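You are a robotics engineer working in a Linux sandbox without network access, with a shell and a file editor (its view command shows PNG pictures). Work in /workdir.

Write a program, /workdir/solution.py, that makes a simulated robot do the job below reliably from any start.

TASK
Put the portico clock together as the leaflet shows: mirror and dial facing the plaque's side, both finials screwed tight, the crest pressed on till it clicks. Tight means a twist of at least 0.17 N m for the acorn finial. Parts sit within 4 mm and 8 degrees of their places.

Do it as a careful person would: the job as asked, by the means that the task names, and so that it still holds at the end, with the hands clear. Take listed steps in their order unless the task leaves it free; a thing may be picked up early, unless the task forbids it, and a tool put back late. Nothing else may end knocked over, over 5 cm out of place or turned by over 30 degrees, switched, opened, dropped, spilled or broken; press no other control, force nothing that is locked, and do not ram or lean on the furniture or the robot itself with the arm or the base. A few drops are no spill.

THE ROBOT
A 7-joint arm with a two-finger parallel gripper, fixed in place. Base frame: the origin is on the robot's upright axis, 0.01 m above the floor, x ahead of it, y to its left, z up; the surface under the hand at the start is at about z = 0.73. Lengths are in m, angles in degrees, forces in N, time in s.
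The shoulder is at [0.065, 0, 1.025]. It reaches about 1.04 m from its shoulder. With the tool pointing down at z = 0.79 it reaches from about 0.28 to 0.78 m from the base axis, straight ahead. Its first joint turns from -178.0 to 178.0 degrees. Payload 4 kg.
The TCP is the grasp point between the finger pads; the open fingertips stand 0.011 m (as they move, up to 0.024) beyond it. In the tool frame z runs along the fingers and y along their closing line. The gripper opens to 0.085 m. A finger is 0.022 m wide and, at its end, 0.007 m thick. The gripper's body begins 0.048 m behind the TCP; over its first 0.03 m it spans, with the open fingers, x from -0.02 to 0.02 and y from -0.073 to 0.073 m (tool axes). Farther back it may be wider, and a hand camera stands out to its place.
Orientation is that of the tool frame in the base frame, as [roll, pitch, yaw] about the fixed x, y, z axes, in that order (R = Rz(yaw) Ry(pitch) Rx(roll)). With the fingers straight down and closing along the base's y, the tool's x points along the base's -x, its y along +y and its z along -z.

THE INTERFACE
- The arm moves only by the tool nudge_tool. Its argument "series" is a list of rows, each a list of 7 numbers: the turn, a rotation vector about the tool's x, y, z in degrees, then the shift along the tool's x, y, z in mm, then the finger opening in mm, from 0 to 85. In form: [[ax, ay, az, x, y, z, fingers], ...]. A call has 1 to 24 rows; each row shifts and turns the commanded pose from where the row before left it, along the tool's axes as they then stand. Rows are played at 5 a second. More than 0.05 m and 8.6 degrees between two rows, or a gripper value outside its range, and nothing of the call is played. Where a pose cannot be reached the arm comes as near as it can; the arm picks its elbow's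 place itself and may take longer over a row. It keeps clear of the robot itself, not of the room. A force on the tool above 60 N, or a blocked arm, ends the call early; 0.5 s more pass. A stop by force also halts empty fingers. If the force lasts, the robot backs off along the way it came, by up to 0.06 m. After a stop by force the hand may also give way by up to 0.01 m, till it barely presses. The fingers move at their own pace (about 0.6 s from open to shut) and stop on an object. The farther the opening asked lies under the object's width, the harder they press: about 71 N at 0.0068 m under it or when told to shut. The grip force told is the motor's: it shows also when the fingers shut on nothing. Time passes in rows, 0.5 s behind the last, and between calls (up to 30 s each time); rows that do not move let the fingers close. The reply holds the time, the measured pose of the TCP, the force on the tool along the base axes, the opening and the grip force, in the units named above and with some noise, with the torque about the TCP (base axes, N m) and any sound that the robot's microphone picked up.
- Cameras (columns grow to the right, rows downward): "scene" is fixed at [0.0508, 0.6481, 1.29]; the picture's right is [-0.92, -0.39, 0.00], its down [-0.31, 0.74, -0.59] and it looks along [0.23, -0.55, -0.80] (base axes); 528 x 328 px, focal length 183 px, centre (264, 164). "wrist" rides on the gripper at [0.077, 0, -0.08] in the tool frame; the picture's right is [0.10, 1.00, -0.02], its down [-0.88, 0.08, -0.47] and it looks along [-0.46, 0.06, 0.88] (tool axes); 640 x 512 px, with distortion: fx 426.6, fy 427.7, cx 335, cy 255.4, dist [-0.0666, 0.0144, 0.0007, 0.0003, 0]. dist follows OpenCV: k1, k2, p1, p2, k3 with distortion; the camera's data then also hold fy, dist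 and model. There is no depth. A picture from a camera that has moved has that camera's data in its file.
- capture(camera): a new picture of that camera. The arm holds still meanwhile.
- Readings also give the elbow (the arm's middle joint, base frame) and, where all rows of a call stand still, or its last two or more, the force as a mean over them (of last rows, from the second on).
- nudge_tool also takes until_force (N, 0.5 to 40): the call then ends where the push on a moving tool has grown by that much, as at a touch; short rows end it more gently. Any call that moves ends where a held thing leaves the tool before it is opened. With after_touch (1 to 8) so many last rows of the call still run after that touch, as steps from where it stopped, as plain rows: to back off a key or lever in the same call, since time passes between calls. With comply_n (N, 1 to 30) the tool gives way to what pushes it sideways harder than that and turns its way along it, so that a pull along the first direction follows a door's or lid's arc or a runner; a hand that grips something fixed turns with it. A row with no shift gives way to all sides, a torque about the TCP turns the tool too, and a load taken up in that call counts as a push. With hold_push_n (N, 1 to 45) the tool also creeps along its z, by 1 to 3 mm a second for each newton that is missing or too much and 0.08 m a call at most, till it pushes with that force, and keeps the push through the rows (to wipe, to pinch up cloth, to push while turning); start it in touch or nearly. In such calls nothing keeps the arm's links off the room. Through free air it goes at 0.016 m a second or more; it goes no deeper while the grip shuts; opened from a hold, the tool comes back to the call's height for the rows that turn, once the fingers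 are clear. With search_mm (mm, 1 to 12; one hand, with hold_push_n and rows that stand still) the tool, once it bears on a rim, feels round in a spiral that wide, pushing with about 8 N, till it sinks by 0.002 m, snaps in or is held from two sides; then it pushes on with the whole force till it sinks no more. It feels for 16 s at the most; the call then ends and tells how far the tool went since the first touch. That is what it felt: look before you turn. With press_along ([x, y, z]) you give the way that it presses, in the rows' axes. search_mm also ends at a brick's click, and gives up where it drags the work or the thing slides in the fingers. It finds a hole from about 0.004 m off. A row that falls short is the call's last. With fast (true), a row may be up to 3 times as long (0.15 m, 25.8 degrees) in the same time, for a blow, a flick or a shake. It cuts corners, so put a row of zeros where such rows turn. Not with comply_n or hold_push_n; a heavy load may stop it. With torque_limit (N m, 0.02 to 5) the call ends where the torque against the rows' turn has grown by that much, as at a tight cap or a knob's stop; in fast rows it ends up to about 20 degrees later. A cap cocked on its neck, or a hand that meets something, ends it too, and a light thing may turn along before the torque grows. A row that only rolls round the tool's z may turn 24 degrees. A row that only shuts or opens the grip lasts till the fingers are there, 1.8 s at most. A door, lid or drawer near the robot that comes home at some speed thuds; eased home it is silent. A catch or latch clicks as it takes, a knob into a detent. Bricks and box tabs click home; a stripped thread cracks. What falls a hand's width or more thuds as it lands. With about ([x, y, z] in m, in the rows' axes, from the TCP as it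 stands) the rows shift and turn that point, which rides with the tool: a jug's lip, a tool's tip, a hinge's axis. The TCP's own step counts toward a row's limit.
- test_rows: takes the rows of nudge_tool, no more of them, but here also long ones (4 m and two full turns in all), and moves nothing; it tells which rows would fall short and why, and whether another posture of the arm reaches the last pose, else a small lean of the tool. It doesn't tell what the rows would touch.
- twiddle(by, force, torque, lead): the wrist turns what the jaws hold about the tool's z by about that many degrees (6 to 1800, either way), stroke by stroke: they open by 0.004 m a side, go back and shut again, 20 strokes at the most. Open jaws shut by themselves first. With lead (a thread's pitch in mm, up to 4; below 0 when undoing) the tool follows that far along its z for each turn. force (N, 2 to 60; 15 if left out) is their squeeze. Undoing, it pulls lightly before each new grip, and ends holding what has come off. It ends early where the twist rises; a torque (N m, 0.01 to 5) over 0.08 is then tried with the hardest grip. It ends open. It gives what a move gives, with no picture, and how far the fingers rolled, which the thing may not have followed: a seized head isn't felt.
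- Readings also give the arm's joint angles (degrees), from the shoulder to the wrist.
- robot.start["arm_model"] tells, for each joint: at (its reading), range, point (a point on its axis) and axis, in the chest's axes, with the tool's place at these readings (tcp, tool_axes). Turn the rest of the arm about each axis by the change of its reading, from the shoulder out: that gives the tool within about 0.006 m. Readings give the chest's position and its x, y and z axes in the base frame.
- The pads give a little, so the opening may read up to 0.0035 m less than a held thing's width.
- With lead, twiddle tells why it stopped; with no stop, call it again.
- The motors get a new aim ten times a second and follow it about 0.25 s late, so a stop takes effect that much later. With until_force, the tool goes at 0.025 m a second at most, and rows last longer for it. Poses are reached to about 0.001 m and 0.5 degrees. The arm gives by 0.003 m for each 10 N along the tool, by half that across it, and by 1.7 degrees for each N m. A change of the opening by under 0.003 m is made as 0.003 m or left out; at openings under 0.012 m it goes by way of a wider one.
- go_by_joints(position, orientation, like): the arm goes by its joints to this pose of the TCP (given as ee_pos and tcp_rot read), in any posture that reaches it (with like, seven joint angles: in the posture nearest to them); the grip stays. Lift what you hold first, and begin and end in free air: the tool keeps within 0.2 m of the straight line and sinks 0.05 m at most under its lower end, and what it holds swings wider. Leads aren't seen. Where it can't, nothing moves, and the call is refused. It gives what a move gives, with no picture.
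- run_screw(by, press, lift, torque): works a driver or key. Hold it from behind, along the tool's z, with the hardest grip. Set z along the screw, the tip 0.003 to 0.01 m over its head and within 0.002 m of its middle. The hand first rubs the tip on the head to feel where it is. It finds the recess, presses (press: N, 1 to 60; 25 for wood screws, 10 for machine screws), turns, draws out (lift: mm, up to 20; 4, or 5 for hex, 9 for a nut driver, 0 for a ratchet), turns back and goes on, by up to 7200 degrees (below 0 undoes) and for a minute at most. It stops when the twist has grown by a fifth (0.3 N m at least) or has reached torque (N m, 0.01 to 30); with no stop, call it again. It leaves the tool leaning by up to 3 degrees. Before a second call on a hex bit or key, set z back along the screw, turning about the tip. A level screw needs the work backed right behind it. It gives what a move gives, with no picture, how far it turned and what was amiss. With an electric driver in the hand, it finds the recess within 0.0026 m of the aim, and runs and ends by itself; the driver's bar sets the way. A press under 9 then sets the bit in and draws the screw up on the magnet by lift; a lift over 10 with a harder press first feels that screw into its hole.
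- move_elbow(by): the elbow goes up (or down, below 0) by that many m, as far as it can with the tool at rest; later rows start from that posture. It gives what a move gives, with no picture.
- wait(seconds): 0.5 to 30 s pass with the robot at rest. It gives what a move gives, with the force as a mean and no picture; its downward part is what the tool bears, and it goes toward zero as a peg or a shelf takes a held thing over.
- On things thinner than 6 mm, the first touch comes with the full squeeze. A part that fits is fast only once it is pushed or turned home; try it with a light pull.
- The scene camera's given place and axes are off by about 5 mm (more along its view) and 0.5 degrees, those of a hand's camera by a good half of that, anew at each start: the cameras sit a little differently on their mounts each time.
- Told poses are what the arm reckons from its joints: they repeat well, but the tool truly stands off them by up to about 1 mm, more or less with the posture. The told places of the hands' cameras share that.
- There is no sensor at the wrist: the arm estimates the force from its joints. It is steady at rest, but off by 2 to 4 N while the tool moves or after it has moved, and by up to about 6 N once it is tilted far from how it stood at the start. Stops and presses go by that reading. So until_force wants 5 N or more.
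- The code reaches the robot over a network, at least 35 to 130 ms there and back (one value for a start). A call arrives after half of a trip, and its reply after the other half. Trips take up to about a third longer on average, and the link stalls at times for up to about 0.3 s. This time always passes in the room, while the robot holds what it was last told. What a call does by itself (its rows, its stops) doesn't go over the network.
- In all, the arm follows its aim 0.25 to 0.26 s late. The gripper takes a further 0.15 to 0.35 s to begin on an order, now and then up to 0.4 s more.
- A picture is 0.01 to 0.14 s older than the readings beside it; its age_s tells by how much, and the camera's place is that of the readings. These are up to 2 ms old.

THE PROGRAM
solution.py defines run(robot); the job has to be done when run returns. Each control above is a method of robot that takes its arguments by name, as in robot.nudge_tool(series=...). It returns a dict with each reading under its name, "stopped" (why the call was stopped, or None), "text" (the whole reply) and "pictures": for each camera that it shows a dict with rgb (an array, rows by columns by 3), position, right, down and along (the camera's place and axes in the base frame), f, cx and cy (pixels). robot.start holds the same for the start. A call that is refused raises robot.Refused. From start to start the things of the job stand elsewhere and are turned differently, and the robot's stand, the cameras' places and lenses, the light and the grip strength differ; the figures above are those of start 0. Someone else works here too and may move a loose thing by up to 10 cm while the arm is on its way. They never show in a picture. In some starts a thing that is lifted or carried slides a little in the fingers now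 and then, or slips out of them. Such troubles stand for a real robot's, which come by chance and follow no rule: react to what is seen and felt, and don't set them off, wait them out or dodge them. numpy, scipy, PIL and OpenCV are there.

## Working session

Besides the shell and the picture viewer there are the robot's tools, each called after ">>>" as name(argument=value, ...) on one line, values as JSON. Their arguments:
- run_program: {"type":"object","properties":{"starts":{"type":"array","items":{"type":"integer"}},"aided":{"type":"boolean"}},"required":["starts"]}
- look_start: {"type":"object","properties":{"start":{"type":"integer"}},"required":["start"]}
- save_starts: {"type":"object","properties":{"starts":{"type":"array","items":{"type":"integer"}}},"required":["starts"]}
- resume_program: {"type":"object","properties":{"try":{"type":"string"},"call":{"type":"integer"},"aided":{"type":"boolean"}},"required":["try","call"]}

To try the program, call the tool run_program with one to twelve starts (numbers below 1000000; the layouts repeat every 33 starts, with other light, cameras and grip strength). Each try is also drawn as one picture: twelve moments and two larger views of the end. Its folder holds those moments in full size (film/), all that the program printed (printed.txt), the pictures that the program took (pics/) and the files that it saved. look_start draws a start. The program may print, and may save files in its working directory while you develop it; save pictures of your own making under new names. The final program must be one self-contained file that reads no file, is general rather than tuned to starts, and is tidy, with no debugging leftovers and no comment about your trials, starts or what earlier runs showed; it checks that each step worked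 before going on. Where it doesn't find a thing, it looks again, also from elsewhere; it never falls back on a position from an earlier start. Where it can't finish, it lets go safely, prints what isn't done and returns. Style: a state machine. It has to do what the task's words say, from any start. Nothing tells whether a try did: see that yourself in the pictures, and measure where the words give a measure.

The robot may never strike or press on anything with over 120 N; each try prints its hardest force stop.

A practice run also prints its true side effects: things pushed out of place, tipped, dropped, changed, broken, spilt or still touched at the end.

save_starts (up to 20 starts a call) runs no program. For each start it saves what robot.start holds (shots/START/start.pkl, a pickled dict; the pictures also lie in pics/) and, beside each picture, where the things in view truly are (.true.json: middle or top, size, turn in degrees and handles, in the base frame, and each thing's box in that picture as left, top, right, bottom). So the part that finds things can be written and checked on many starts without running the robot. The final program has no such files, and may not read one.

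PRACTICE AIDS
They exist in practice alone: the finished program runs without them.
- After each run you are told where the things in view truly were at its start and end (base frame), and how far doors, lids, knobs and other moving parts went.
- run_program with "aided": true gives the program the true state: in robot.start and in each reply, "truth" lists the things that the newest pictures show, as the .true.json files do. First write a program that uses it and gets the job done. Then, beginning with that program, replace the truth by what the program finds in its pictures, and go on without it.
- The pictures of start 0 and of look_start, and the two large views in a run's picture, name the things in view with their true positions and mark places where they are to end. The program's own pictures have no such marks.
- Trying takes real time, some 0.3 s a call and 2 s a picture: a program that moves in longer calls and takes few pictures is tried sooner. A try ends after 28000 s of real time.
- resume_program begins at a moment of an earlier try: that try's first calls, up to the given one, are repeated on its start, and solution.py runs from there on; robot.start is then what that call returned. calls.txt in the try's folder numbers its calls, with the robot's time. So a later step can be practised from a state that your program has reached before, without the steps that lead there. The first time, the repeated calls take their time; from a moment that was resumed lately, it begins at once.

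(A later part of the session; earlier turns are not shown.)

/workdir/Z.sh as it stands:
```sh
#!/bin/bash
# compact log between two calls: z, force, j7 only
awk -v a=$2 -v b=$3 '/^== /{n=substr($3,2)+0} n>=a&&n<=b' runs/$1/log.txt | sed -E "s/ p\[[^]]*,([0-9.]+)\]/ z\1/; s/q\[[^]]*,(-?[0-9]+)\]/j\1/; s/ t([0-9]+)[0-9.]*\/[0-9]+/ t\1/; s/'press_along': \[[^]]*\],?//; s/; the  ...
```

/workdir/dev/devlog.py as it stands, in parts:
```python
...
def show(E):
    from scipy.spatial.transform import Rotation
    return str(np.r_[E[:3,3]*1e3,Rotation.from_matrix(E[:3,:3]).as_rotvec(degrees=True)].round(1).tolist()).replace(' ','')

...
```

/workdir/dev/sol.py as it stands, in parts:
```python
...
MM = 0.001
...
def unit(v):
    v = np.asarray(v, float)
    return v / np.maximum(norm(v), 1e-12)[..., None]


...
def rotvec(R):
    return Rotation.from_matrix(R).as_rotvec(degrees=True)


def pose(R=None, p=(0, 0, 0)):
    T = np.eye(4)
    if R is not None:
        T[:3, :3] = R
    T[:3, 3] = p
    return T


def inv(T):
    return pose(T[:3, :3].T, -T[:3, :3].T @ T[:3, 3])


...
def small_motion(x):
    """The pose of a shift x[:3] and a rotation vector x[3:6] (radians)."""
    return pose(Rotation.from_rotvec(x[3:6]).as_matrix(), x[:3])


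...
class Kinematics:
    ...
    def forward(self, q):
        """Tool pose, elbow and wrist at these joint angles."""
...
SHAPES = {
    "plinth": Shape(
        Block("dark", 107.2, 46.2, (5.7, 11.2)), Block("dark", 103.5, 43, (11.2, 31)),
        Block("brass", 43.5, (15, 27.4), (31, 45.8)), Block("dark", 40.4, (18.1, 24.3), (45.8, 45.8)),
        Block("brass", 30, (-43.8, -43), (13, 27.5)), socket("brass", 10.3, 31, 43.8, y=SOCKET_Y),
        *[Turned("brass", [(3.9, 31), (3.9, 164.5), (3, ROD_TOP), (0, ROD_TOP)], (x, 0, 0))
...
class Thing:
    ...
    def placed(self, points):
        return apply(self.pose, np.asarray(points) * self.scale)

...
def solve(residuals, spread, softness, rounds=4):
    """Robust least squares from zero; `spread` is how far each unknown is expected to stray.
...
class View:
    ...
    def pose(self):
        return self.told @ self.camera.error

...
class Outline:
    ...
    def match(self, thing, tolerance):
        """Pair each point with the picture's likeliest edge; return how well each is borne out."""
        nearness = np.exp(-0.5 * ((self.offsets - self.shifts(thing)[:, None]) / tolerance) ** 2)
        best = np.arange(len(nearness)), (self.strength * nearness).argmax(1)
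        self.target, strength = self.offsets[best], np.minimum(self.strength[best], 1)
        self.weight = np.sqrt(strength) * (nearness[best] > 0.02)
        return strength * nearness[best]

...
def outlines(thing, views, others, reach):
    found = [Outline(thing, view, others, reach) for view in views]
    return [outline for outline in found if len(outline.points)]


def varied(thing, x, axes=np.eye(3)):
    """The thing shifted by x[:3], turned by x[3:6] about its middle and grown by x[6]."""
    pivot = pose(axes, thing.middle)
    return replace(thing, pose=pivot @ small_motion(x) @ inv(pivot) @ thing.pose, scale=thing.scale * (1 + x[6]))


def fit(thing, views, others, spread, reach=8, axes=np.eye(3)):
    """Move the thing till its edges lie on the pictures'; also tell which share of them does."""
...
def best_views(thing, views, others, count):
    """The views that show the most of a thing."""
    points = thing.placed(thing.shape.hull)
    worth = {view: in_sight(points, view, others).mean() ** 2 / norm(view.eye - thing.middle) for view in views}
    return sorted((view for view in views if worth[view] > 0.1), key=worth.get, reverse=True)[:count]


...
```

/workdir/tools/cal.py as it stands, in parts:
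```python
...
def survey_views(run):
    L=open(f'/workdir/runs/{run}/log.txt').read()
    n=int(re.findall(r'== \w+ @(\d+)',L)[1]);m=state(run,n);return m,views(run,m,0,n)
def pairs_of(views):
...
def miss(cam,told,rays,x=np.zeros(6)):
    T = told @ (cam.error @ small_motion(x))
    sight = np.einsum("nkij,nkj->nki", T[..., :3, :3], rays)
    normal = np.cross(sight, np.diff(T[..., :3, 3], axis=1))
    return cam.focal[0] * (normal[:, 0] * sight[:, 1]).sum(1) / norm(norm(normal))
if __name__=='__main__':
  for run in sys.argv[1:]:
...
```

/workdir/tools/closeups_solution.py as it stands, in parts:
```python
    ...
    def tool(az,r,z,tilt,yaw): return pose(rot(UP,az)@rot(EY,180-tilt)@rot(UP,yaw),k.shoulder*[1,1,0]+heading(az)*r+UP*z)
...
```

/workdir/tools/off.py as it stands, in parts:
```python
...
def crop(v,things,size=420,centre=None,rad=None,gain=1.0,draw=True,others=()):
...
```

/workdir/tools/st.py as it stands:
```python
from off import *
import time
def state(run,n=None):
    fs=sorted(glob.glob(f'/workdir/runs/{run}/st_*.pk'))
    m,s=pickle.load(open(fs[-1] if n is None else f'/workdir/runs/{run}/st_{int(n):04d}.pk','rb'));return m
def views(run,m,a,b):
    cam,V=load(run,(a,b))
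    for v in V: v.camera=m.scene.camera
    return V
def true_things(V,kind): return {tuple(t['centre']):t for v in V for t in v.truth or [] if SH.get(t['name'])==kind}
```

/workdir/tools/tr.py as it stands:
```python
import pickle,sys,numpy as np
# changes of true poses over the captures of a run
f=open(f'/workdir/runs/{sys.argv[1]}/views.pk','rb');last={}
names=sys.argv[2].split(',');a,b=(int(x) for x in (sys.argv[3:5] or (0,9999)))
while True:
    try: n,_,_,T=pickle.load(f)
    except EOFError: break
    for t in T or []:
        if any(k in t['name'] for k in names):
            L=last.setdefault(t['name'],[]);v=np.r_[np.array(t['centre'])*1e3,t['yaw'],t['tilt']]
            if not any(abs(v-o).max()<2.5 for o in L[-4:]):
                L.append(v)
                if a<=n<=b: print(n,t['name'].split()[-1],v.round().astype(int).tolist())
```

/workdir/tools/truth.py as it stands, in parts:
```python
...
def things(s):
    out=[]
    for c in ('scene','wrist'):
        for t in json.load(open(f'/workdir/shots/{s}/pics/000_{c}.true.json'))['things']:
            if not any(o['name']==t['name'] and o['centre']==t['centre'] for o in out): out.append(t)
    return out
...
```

```bash
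cd /workdir && cat > tools/cal2.py <<'E'
from cal import *
def joint(cam,thing,views,w=1,sift=None,spread=[5*MM]*3+[0,0,.05,.02]):
    for span in (8,4,3):
        found=outlines(thing,views,[],span)
        for tol in (span/2,span/3,span/4):
            for o in found: o.match(thing,tol)
            E0=cam.error
            def misses(x):
                cam.error=E0@small_motion(x[7:]);moved=varied(thing,x[:7])
                r=[o.misses(moved)*w for o in found]
                if sift: r.append(miss(cam,*sift)*1.5*tol/.8)
                return np.concatenate(r)
            x=solve(misses,spread+[3*MM]*3+[.006]*3,1.5*tol,2)[0]
            cam.error=E0@small_motion(x[7:]);thing=varied(thing,x[:7])
    return thing,float(np.concatenate([o.match(thing,.8) for o in found]).mean())
def perr(thing,V):
    t=list(true_things(V,'plinth').values())[0]
    return ((thing.placed(SHAPES['plinth'].middle-[0,0,.00285])-t['centre'])*1e3).round(1),round(max(t['size'])/thing.scale*1e3,1)
if __name__=='__main__':
  for run in sys.argv[1:]:
    m,V=survey_views(run);cam=m.scene.camera;c=m.scene.clock;E=cam.error
    told,rays,ij=pairs_of(V);W=V[18:]+best_views(c,V[:18],[],4)
    def rep(name,c,s): r=miss(cam,told,rays);print(run[-3:],name,show(cam.error).round(1),*perr(c,V),round(s,3),'good',(abs(r)<.5).sum(),(abs(r)<1).sum())
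    rep('now  ',*fit(c,W,[],[5*MM]*3+[0,0,.05,.02]))
    c2,s=joint(cam,c,W);rep('edges',c2,s)
    for soft in (1.5,.8,.8): cam.error=cam.error@small_motion(solve(lambda x:miss(cam,told,rays,x),[3*MM]*3+[.006]*3,soft)[0])
    rep('resift',*fit(c,W,[],[5*MM]*3+[0,0,.05,.02]))
E
cd tools && python cal2.py 024_start154 024_start153 024_start147 021_start136 021_start135 021_start143
```

```text
154 now   [ 2.   0.6 -5.3  0.4  0.2 -0.2] [ 1.2  2.  -2.2] 213.7 0.563 good 562 1002
154 edges [ 2.1 -0.2 -7.2  0.3  0.2 -0.2] [ 1.2  1.8 -2.3] 212.9 0.6 good 474 932
154 resift [ 2.1  0.4 -5.4  0.4  0.2 -0.2] [ 1.2  2.  -2.4] 213.5 0.565 good 571 1000
153 now   [ 0.4 -0.3 -1.3 -0.3 -0.   0.2] [-0.2 -0.5  0.8] 216.3 0.624 good 976 1370
153 edges [ 1.4  0.5 -1.2 -0.2 -0.2  0.3] [-0.3 -0.7  0.9] 216.4 0.645 good 857 1320
153 resift [ 0.4 -0.3 -1.3 -0.3 -0.   0.2] [-0.2 -0.5  0.8] 216.3 0.624 good 980 1369
147 now   [-0.3  1.5  5.6 -0.2  0.  -0.2] [-1.4 -1.4  1.5] 217.5 0.626 good 1617 2392
147 edges [-0.9  2.5  5.1 -0.   0.2 -0.3] [-1.5 -1.3  1.3] 216.9 0.643 good 1216 2147
147 resift [-0.3  1.5  5.7 -0.2  0.  -0.2] [-1.4 -1.4  1.4] 217.6 0.628 good 1611 2394
136 now   [-0.2  2.4  1.5 -0.1  0.2  0. ] [-0.  -0.1 -1.5] 215.7 0.679 good 2060 2523
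136 edges [ 0.   2.6  1.1 -0.1  0.2  0. ] [-0.  -0.1 -1.5] 215.5 0.68 good 2009 2511
136 resift [-0.2  2.4  1.5 -0.1  0.2  0. ] [-0.  -0.1 -1.5] 215.7 0.68 good 2060 2523
135 now   [ 1.7  0.9 -0.7 -0.2 -0.1 -0. ] [-0.9 -1.7  1.6] 216.9 0.677 good 1666 2054
135 edges [ 2.3  1.  -0.9 -0.2 -0.2 -0.2] [-0.9 -1.6  1.5] 216.6 0.683 good 1444 1991
135 resift [ 1.7  0.9 -0.7 -0.2 -0.1 -0. ] [-0.9 -1.7  1.6] 216.9 0.677 good 1662 2054
143 now   [ 0.8  1.9 -4.5  0.3  0.1 -0. ] [0.8 0.3 0.6] 216.1 0.675 good 1675 2132
143 edges [ 0.5  1.9 -3.9  0.4  0.1 -0.1] [0.7 0.2 0.5] 216.5 0.682 good 1634 2125
143 resift [ 0.9  1.9 -4.5  0.3  0.1 -0. ] [0.8 0.4 0.5] 216.0 0.675 good 1679 2131
```

```bash
cd /workdir && cat dev/m10*.py | head -50 && cat > tools/cal3.py <<'E'
from cal2 import *
def miss2(cam,told,rays,x,J=None):
    p=rays[...,:2]/rays[...,2:];r2=(p**2).sum(-1,keepdims=True)
    p=p*(1+x[6]+x[9]*r2)+x[7:9]
    if J is not None:
        told=np.array([small_motion(j@x[10:]) for j in J])[IJ]@told
    return miss(cam,told,unit(np.concatenate([p,np.ones_like(r2)],-1)),x[:6])
def jac(m,v):
    k=m.arm.kinematics;q=np.array(v.reading['joint angles']);T=k.tool(q) if hasattr(k,'tool') else k.forward(q);f=k.tool if hasattr(k,'tool') else k.forward
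    out=[]
    for i in range(7):
        D=f(q+np.eye(7)[i]*1e-3)@inv(T);out.append(np.r_[D[:3,3],np.radians(rotvec(D[:3,:3]))]/1e-3)
    return np.array(out).T
if __name__=='__main__':
  for run in sys.argv[1:]:
    m,V=survey_views(run);cam=m.scene.camera
    told,rays,IJ=pairs_of(V)
    try: J=[jac(m,v) for v in V]
    except Exception as e: print(e);J=None
    for name,sp in (('base',[0]*11),('f',[.01,0,0,0]+[0]*7),('lens',[.01,.01,.01,.01]+[0]*7),('joints',[0]*4+[.1]*7)):
        x0=np.zeros(17)
        for soft in (3,1.5,.8,.8): x0=x0+solve(lambda x:miss2(cam,told,rays,x0+x,J),[3*MM]*3+[.006]*3+sp,soft)[0]
        r=miss2(cam,told,rays,x0,J);print(run[-3:],name,(abs(r)<.5).sum(),(x0[:3]*1e3).round(1),np.degrees(x0[3:6]).round(2),(x0[6:10]*100).round(2),x0[10:].round(2) if name=='joints' else '')
E
cd tools && python cal3.py 024_start154 024_start147 021_start136 021_start135
```

```text
# ------------------------------------------------------------------------------------------------
# Arm
# ------------------------------------------------------------------------------------------------
class Kinematics:
    """The arm as shoulder, elbow and wrist: close enough to choose postures and foresee paths."""

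    AXES = ((2, 1), (1, 1), (2, -1), (1, 1), (2, -1), (1, 1), (2, -1))
    MIN_BEND = 20

    def __init__(self, start):
        model = start["arm_model"]
        points = np.array(model["point"]) + start["chest position"]
        self.shoulder = np.array([points[0, 0], points[0, 1], points[1, 2]])
        self.upper = norm(points[3] - points[1])
        self.fore = norm(points[5] - points[3])
        self.hand = norm(np.add(model["tcp"], start["chest position"]) - points[5])
        self.low, self.high = np.array(model["range"]).T + [[6], [-6]]
        self.low[3] = self.MIN_BEND
        self.flange = np.eye(3)
        twist = self.forward(model["at"])[0][:3, :3].T @ np.array(model["tool_axes"]).T
        self.flange = rot(UP, 90 * round(bearing(twist[:, 0]) / 90))

    @classmethod
    def joint(cls, index, angle):
        axis, sign = cls.AXES[index]
        c, s = math.cos(math.radians(angle)), math.sin(math.radians(sign * angle))
        return np.array([[c, -s, 0], [s, c, 0], [0, 0, 1]] if axis == 2 else
                        [[c, 0, s], [0, 1, 0], [-s, 0, c]])

    def forward(self, q):
        """Tool pose, elbow and wrist at these joint angles."""
        R = self.joint(0, q[0]) @ self.joint(1, q[1])
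        elbow = self.shoulder + self.upper * R[:, 2]
        R = R @ self.joint(2, q[2]) @ self.joint(3, q[3])
        wrist = elbow + self.fore * R[:, 2]
        R = R @ self.joint(4, q[4]) @ self.joint(5, q[5]) @ self.joint(6, q[6])
        return pose(R @ self.flange, wrist + self.hand * R[:, 2]), elbow, wrist

    def postures(self, T, slack=0):
        """The joint angles, elbow up, that put the tool at T; `slack` widens the joints' ranges."""
        w = T[:3, 3] - self.hand * T[:3, 2] - self.shoulder
        out, reach = math.hypot(w[0], w[1]), math.hypot(*w)
        cosine = (reach ** 2 - self.upper ** 2 - self.fore ** 2) / (2 * self.upper * self.fore)
        if abs(cosine) > 1 + slack / 200 or out < 0.2 - slack / 200:
            return []
        bend = math.acos(np.clip(cosine, -1, 1))
        lean = math.atan2(out, w[2]) - math.asin(self.fore * math.sin(bend) / reach)
        R = (self.joint(0, bearing(w)) @ self.joint(1, math.degrees(lean + bend))).T
        R = R @ T[:3, :3] @ self.flange.T
        found = []
tuple indices must be integers or slices, not tuple
154 base 573 [-0.   0.2 -0.1] [0.03 0.   0.  ] [0. 0. 0. 0.] 
154 f 566 [ 0.1  0.1 -1.7] [ 0.01 -0.01  0.  ] [-0.36  0.    0.    0.  ] 
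154 lens 579 [-0.1  1.1 -4.3] [-0.46  0.1   0.  ] [-1.06 -0.18 -1.08  0.53] 
154 joints 573 [-0.   0.2 -0.1] [0.03 0.   0.  ] [0. 0. 0. 0.] [0. 0. 0. 0. 0. 0. 0.]
tuple indices must be integers or slices, not tuple
147 base 1613 [ 0.  -0.   0.1] [ 0. -0. -0.] [0. 0. 0. 0.] 
147 f 1649 [ 0.1  0.2 -1.5] [ 0.01 -0.01 -0.  ] [-0.38  0.    0.    0.  ] 
147 lens 1675 [ 0.2  0.4 -2.3] [-0.08  0.04 -0.01] [-0.57 -0.15 -0.26 -0.01] 
147 joints 1613 [ 0.  -0.   0.1] [ 0. -0. -0.] [0. 0. 0. 0.] [0. 0. 0. 0. 0. 0. 0.]
tuple indices must be integers or slices, not tuple
136 base 2060 [ 0. -0. -0.] [-0. -0.  0.] [0. 0. 0. 0.] 
136 f 2060 [ 0.  -0.1  0.7] [-0.01  0.    0.  ] [0.14 0.   0.   0.  ] 
136 lens 2067 [-0.1  0.3 -0.3] [-0.12 -0.04  0.01] [-0.1   0.08 -0.32  0.02] 
136 joints 2060 [ 0. -0. -0.] [-0. -0.  0.] [0. 0. 0. 0.] [0. 0. 0. 0. 0. 0. 0.]
tuple indices must be integers or slices, not tuple
135 base 1662 [0. 0. 0.] [ 0. -0. -0.] [0. 0. 0. 0.] 
135 f 1664 [0.  0.  0.4] [ 0.01 -0.   -0.  ] [0.1 0.  0.  0. ] 
135 lens 1665 [0.  0.1 0.3] [-0.01 -0.   -0.  ] [ 0.06  0.   -0.05  0.02] 
135 joints 1662 [0. 0. 0.] [ 0. -0. -0.] [0. 0. 0. 0.] [0. 0. 0. 0. 0. 0. 0.]
```

```bash
cd /workdir/tools && sed -i "s/T=k.tool(q) if hasattr(k,'tool') else k.forward(q);f=k.tool if hasattr(k,'tool') else k.forward/f=lambda q:k.forward(q)[0];T=f(q)/" cal3.py && python cal3.py 024_start154 024_start147 021_start136 021_start135 024_start153| grep -E 'base|joints'; python - <<'E'
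from cal import *
m,V=survey_views('024_start154')
ims=[crop(v,[m.scene.clock],500) for v in V[18:]]+[cv2.resize(V[3].rgb[...,::-1],(500,500))]
cv2.imwrite('/workdir/view/a.png',np.vstack([np.hstack(ims[:3]),np.hstack(ims[3:])]))
for v in V[:23:3]: print(v.call,v.reading.get('time_s'),show(inv(v.tool)@pose(Rotation.from_euler('xyz',v.reading['tcp_rot'],degrees=True).as_matrix(),v.reading['ee_pos'])))
E
```

```text
154 base 573 [-0.   0.2 -0.1] [0.03 0.   0.  ] [0. 0. 0. 0.] 
154 joints 862 [-0.9  0.  -0.9] [-0.16 -0.07  0.06] [0. 0. 0. 0.] [ 0.03 -0.11 -0.18  0.08  0.19  0.17  0.09]
147 base 1613 [ 0.  -0.   0.1] [ 0. -0. -0.] [0. 0. 0. 0.] 
147 joints 2130 [0.5 0.4 0.4] [0.06 0.01 0.05] [0. 0. 0. 0.] [ 0.01 -0.07  0.23  0.07 -0.13 -0.09 -0.01]
136 base 2060 [ 0. -0. -0.] [-0. -0.  0.] [0. 0. 0. 0.] 
136 joints 2126 [-0.   0.1 -0.3] [-0.02 -0.01 -0.  ] [0. 0. 0. 0.] [ 0.    0.01  0.   -0.06  0.03  0.09  0.01]
135 base 1662 [0. 0. 0.] [ 0. -0. -0.] [0. 0. 0. 0.] 
135 joints 1700 [-0.1 -0.1 -0.2] [-0.02 -0.01 -0.  ] [0. 0. 0. 0.] [-0.01  0.05 -0.07 -0.13  0.04  0.08  0.02]
153 base 979 [ 0.  0. -0.] [ 0. -0. -0.] [0. 0. 0. 0.] 
153 joints 1179 [ 0.3 -0.2  1.2] [ 0.02 -0.08 -0.03] [0. 0. 0. 0.] [ 0.   -0.01  0.06 -0.    0.09 -0.09 -0.03]
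3 6.7 [-0.  0.  0. -0. -0. -0.]
10 14.1 [-1.02 -0.5  -0.17  0.06 -0.13  0.01]
17 27.7 [-1.03  0.24 -0.55 -0.09 -0.23 -0.04]
23 33.2 [-1.2   0.36 -0.28 -0.05 -0.38 -0.02]
30 43.1 [-0.63  0.35 -0.12 -0.01 -0.25  0.  ]
36 50.7 [-0.66  0.35 -0.3  -0.1  -0.23 -0.07]
42 66.1 [-0.56  0.24 -0.24 -0.1  -0.2   0.  ]
53 99.0 [-0.9   0.09 -0.18  0.04 -0.26 -0.11]
```

View /workdir/view/a.png

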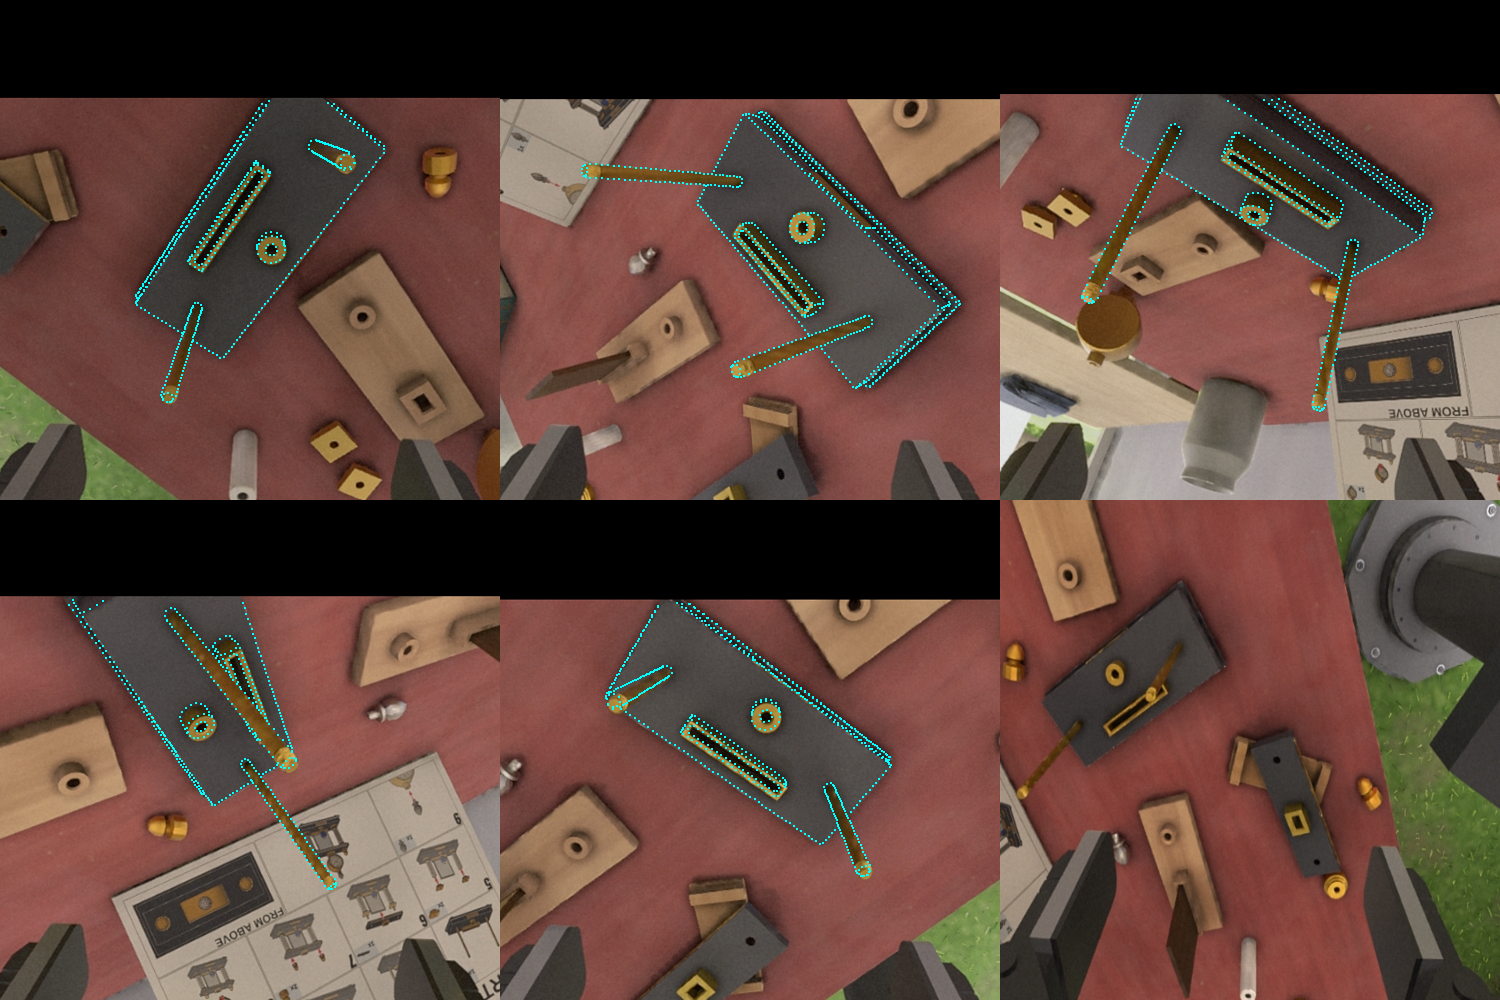

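```bash
cd /workdir && ./Z.sh 024_start154 134 165 170; cd tools; python tr.py 024_start154 base,plinth 130 200; grep -h -A3 '^inspect' ../runs/024_start154/log.txt | grep -E 'inspect|truth'; python - <<'E'
from cal import *
run='024_start154';ns=[int(f[-7:-3]) for f in sorted(glob.glob(f'/workdir/runs/{run}/st_*'))];n=[x for x in ns if x>148][0]
m=state(run,n);V=views(run,m,134,n);b=m.scene.things[0]
ims=[crop(v,[b,m.scene.clock],450,rad=.05) for v in V]
cv2.imwrite('/workdir/view/a.png',np.hstack(ims))
E
```

```text
== CARRY @134
  #135 nudge24  t313 z0.9164 F[-0.2,-0.5,-1.4] M-0.03 w33.2/68 j-14 
  #136 nudge18  t318 z0.9745 F[-0.3,1.0,0.6] M-0.19 w33.2/69 j-73 
  #137 nudge2  t319 z0.9345 F[0.8,0.0,-1.7] M0.07 w33.2/69 j-64 
slip -0.0 0.61 | [0.2,0.4,-0.1,-0.0,0.0,0.0] 0.62 was 0.68
   truth base [2.2, 3.2, 0.3] tilt 0.3 1 yaw 114.7 -3.0 
clock 0.43 [3.8,-0.4,-0.0,0.0,0.0,-0.3]
   truth plinth [2.4, 4.4, -2.2] tilt 0.0 0 yaw 69.4 69.0 
== INSERT @138
  #139 nudge4 {uf: 8} t320 z0.9273 F[0.3,0.8,0.0] M-0.21 w33.2/68 j-63 
  #140 nudge2 {uf: 8} t322 z0.9244 F[0.5,1.4,-0.8] M-0.27 w33.2/69 j-63 
  #141 nudge11 {uf: 6} t324 z0.9143 F[1.3,0.3,-0.9] M0.01 w33.2/69 j-60 
entered -6.0 aside 0.4
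  #142 nudge24 {uf: 10} t330 z0.7963 F[0.1,0.9,0.3] M-0.09 w33.2/69 j-36 
  #143 nudge1 {uf: 10} t330 z0.7925 F[-0.9,-0.3,0.5] M-0.27 w33.2/69 j-35 
  #144 nudge11 {uf: 6} t332 z0.7925 F[-0.2,0.8,0.7] M-0.31 w33.2/68 j-35 stopped in row 5: the force on the tool changed by as much as was asked; the commanded pose now l
STUCK at 4.8
  #145 nudge8 {push: 12,} t334 z0.7925 F[-2.83,-0.47,10.64] M-0.3 w33.2/69 j-35 
STUCK at 4.8
  #146 nudge8 {push: 12,'search_mm': 2} t351 z0.7921 F[-0.53,1.03,7.05] M-0.37 w33.2/68 j-32 the tool went since the first touch: [-0.0009,-0.0008,-0.0005]
seated at 4.4
== RELEASE @146
  #147 nudge2  t353 z0.792 F[-0.5,0.89,0.24] M-0.39 w49.1/0 j-32 
  #148 nudge4  t354 z0.8254 F[-0.3,0.7,-0.9] M-0.16 w49.1/0 j-36 
== CHECK @148
  #149 nudge5  t356 z0.876 F[-0.9,1.8,-0.7] M-0.46 w49.1/0 j-37 
  #151 nudge24  t361 z0.8439 F[0.6,-0.8,-1.0] M-0.1 w49.1/0 j24 
  #152 nudge9  t364 z0.8669 F[1.5,-0.5,-0.8] M0.09 w49.1/0 j44 
  #154 nudge6  t366 z0.8727 F[-0.1,-2.1,-1.6] M-0.08 w49.1/0 j56 
clock 0.33 [-1.4,-0.1,0.0,0.0,0.0,0.1]
  #156 nudge10  t369 z1.0603 F[0.6,0.7,-0.2] M-0.15 w49.1/0 j30 
  #158 nudge19  t375 z1.0102 F[-1.0,0.8,0.3] M-0.21 w49.1/0 j-26 
  #160 nudge24  t380 z0.9741 F[1.3,0.7,-1.9] M-0.29 w49.1/0 j44 
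  #161 nudge4  t382 z1.0087 F[0.7,2.1,-0.2] M-0.47 w49.1/0 j57 
clock 0.51 [-2.6,0.7,0.0,0.0,0.0,-0.1]
inspect [-2.3,-0.4,3.5,-1.4,1.6,-2.9] 0.57
TROUBLE CHECK the base doesn't sit in its place
== RECOVER @162
  #163 nudge11 {uf: 15} t387 z1.059 F[1.2,1.5,-0.3] M-0.38 w49.1/0 j63 
== CHOOSE @163
PLAN base ('base', True, 2, 35, [6.3, 38.0, 40.0, 1.4, 2.2])
== PICK @163
route margin 12
  #164 nudge24  t399 z1.0076 F[-1.1,-0.3,-0.1] M0.11 w49.1/0 j10 
  #165 nudge15  t403 z1.0587 F[-2.1,0.9,0.2] M-0.08 w49.1/0 j-46 
  #166 nudge6  t405 z0.8316 F[-1.2,0.0,0.0] M0.02 w49.1/0 j-35 
standoff [-1.  -0.8  0.6] 0.7
  #168 nudge9 {uf: 10} t407 z0.7982 F[-0.3,-0.7,0.5] M0.22 w49.1/0 j-36 
  #169 nudge4 {uf: 8} t408 z0.7922 F[-1.2,0.2,1.4] M-0.07 w49.1/0 j-36 
  #170 nudge2  t410 z0.7922 F[-1.01,0.73,1.15] M-0.07 w34.8/75 j-36 
load planar [-0.2  0.7 -0.1] 0.42
grip 34.9 34.8 74.9 [0.1,-0.3,0.2,-0.1,0.1,-0.2] 0.6
   truth base [1.3, -0.7, 0.2] tilt 2.3 0 yaw 99.0 -4.0 
138 base [528, 248, 916, -3, 1]
150 base [529, 252, 773, -3, 0]
175 base [528, 254, 916, -64, 2]
188 base [119, 644, 742, 75, 0]
188 base [526, 255, 773, -66, 0]
inspect [0.5,-1.1,2.6,-2.4,-0.2,-0.3] 0.65
   truth mirror [1.1, 0.2, -3.3] tilt 0.0 2 yaw 69.7 69.0 
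inspect [-2.3,-0.4,3.5,-1.4,1.6,-2.9] 0.57
inspect [1.0,-1.4,4.3,-4.2,-0.4,26.5] 0.59
inspect [-0.5,-0.6,4.7,-0.1,0.4,28.5] 0.57
inspect [-0.4,0.2,4.5,0.5,0.7,-8.7] 0.69
inspect [1.1,0.4,4.1,1.5,-5.3,30.4] 0.54
inspect [-0.3,0.2,16.5,-0.5,0.4,0.7] 0.45
```

View /workdir/view/a.png

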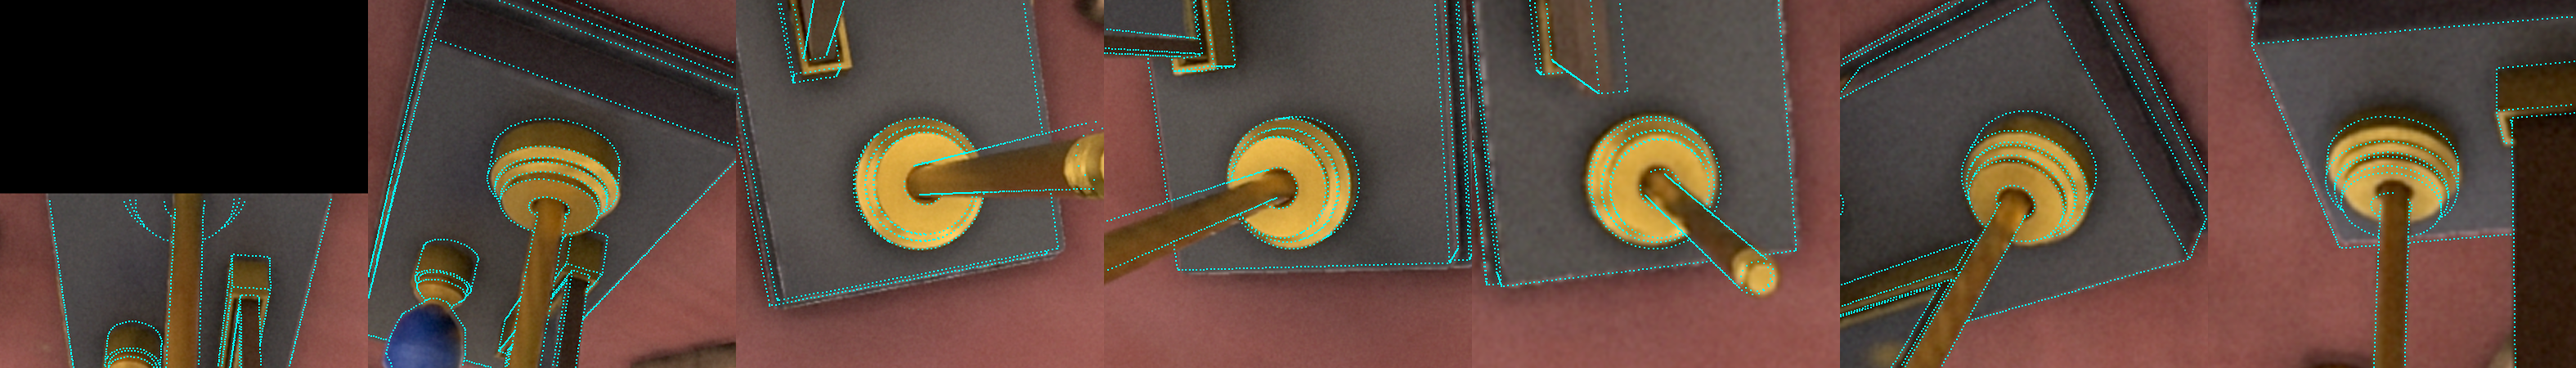

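```bash
cd /workdir && sed -n 50,70p dev/m10*.py; grep -n "told\b\|told_\|\.error\|View(" dev/m*.py tools/*.py | grep -v "^tools/cal" | cut -c1-170; cat dev/m00*.py | sed -n 1,97p
```

```text
        found = []
        for side in (1, -1):
            q5, q6 = -bearing(side * R[:, 2]), side * math.degrees(math.acos(min(R[2, 2], 1)))
            q7 = -bearing((self.joint(4, q5) @ self.joint(5, q6)).T @ R[:, 0])
            q = np.array([bearing(w), math.degrees(lean), 0, math.degrees(bend), q5, q6, q7])
            if (q > self.low - slack).all() and (q < self.high + slack).all():
                found.append(q)
        return sorted(found, key=lambda q: abs(q[4]))

    def strain(self, q):
        """A cost for postures near the joints' ends, with a wrung wrist or a low elbow."""
        spare = np.minimum(q - self.low, self.high - q)
        wrung = abs(q[4]) / 120 + 0.6 * (q[5] < 0)
        return np.maximum(1 - spare / 20, 0).sum() + wrung + max(q[1] - 70, 0) / 20

    def outreach(self, points):
        return norm((points - self.shoulder)[..., :2])


dev/m30_camera.py:4:def told_pose(picture):
dev/m30_camera.py:34:        self.told_mount = inv(tool) @ told_pose(picture)
dev/m30_camera.py:35:        self.error = np.eye(4)
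dev/m30_camera.py:39:        return self.told_mount @ self.error
dev/m30_camera.py:62:            if min(len(rays_a), len(rays_b)) < 2 or gap(a.told, b.told)[0] < 0.03:
dev/m30_camera.py:67:            pairs += [((a.told, b.told), (rays_a[i], rays_b[best[i]])) for i in np.flatnonzero(sure)[:60]]
dev/m30_camera.py:70:        told, rays = (np.array(column) for column in zip(*pairs))
dev/m30_camera.py:73:            T = told @ (self.error @ small_motion(x))
dev/m30_camera.py:79:            self.error = self.error @ small_motion(solve(misses, [3 * MM] * 3 + [0.006] * 3, softness)[0])
dev/m30_camera.py:88:        self.told = told_pose(picture)
dev/m30_camera.py:89:        self.tool = self.told @ inv(camera.told_mount)
dev/m30_camera.py:95:        return self.told @ self.camera.error
dev/m60_scene.py:82:        view = View(self.arm.robot.capture(camera="wrist")["pictures"]["wrist"], self.camera, self.arm.width)
tools/cover.py:19:        v=View(st['pictures']['wrist'],cam,op);fm=v.finger_mask;n=np.zeros(len(W),int);reach=True
tools/cover.py:21:            T=tool(arm.kinematics,*a);v.told=T@cam.told_mount;reach&=bool(arm.kinematics.postures(T))
tools/cover2.py:8:arm=Arm(R);cam=Camera(st['pictures']['wrist'],arm.pose);v=View(st['pictures']['wrist'],cam,.085);fm=v.finger_mask;k=arm.kinematics
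tools/cover2.py:20:        v.told=T@cam.told_mount;p=v.project(P);ok=cam.shows(p);q=p[ok].astype(int);ok[ok]=~fm[q[:,1],q[:,0]]
tools/d.py:15:    m=state('015_start142',n);sc=m.scene;cam.error=sc.camera.error
tools/errs.py:14:    try: m=state(os.path.basename(d));err=show(m.scene.camera.error).round(1);sc=m.scene.clock.scale
tools/gt.py:13:        cam.error,W=pickle.load(open(f,'rb'));return cam,V,[Thing(*w) for w in W]
tools/gt.py:29:    print(run,show(cam.error).round(1),' '.join(out))
tools/gt.py:30:    pickle.dump((cam.error,[(w.kind,w.pose,w.scale) for w in W]),open(f,'wb'));return cam,V,W
tools/hand.py:4:    C=told_pose(p);k=2.4;im=cv2.resize(p['rgb'][...,::-1],None,fx=k,fy=k,interpolation=cv2.INTER_CUBIC);im=np.uint8(255*(im/255)**.7)
tools/off.py:21:        v=View(p,cam,r['grip_width']);v.truth=tr;v.call=n;v.reading=r;v.file=f;views.append(v)
tools/params.py:29:        cam,V=load(f'007_start{s}');cam.error=np.load(f'/workdir/runs/007_start{s}/err.npy');vs=[V[i] for i in looks(f'007_start{s}')[kind]]
tools/scene_view.py:5:    cam,V=load(r);cam.error,W,cl,floor=pickle.load(open(f'/workdir/runs/{r}/scene.pk','rb'));W=[Thing(*w) for w in W]
"""Assemble the portico clock."""
import contextlib
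import copy
import enum
import functools
import itertools
import math
from dataclasses import dataclass, replace

import cv2
import numpy as np
from scipy import ndimage
from scipy.spatial import ConvexHull, cKDTree
from scipy.spatial.transform import Rotation
from devlog import log, show, compare, yaws  #DEV

MM = 0.001
WIDE = 85 * MM
EX, EY, UP = np.eye(3)


# ------------------------------------------------------------------------------------------------
# Poses (4 x 4 matrices, metres; angles in degrees)
# ------------------------------------------------------------------------------------------------
def norm(v):
    return np.linalg.norm(v, axis=-1)


def unit(v):
    v = np.asarray(v, float)
    return v / np.maximum(norm(v), 1e-12)[..., None]


def rot(axis, angle):
    return Rotation.from_rotvec(unit(axis) * math.radians(angle)).as_matrix()


def turning(a, b):
    """The least rotation that takes direction a to direction b."""
    return rot(np.cross(a, b) + 1e-9 * EX, angle_between(a, b))


def rotvec(R):
    return Rotation.from_matrix(R).as_rotvec(degrees=True)


def pose(R=None, p=(0, 0, 0)):
    T = np.eye(4)
    if R is not None:
        T[:3, :3] = R
    T[:3, 3] = p
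    return T


def inv(T):
    return pose(T[:3, :3].T, -T[:3, :3].T @ T[:3, 3])


def apply(T, points):
    return np.asarray(points) @ T[:3, :3].T + T[:3, 3]


def shifted(T, by):
    return pose(T[:3, :3], T[:3, 3] + by)


def small_motion(x):
    """The pose of a shift x[:3] and a rotation vector x[3:6] (radians)."""
    return pose(Rotation.from_rotvec(x[3:6]).as_matrix(), x[:3])


def gap(A, B):
    """Distance and angle between two poses."""
    return norm(A[:3, 3] - B[:3, 3]), norm(rotvec(A[:3, :3].T @ B[:3, :3]))


def blend(A, B, t):
    turn = Rotation.from_rotvec(t * rotvec(A[:3, :3].T @ B[:3, :3]), degrees=True)
    return pose(A[:3, :3] @ turn.as_matrix(), A[:3, 3] + t * (B[:3, 3] - A[:3, 3]))


def heading(angle):
    return np.array([math.cos(math.radians(angle)), math.sin(math.radians(angle)), 0.0])


def bearing(v):
    return math.degrees(math.atan2(v[1], v[0]))


def angle_between(a, b):
    return math.degrees(math.acos(np.clip(unit(a) @ unit(b), -1, 1)))


def wrap(angle):
    return (angle + 180) % 360 - 180
```

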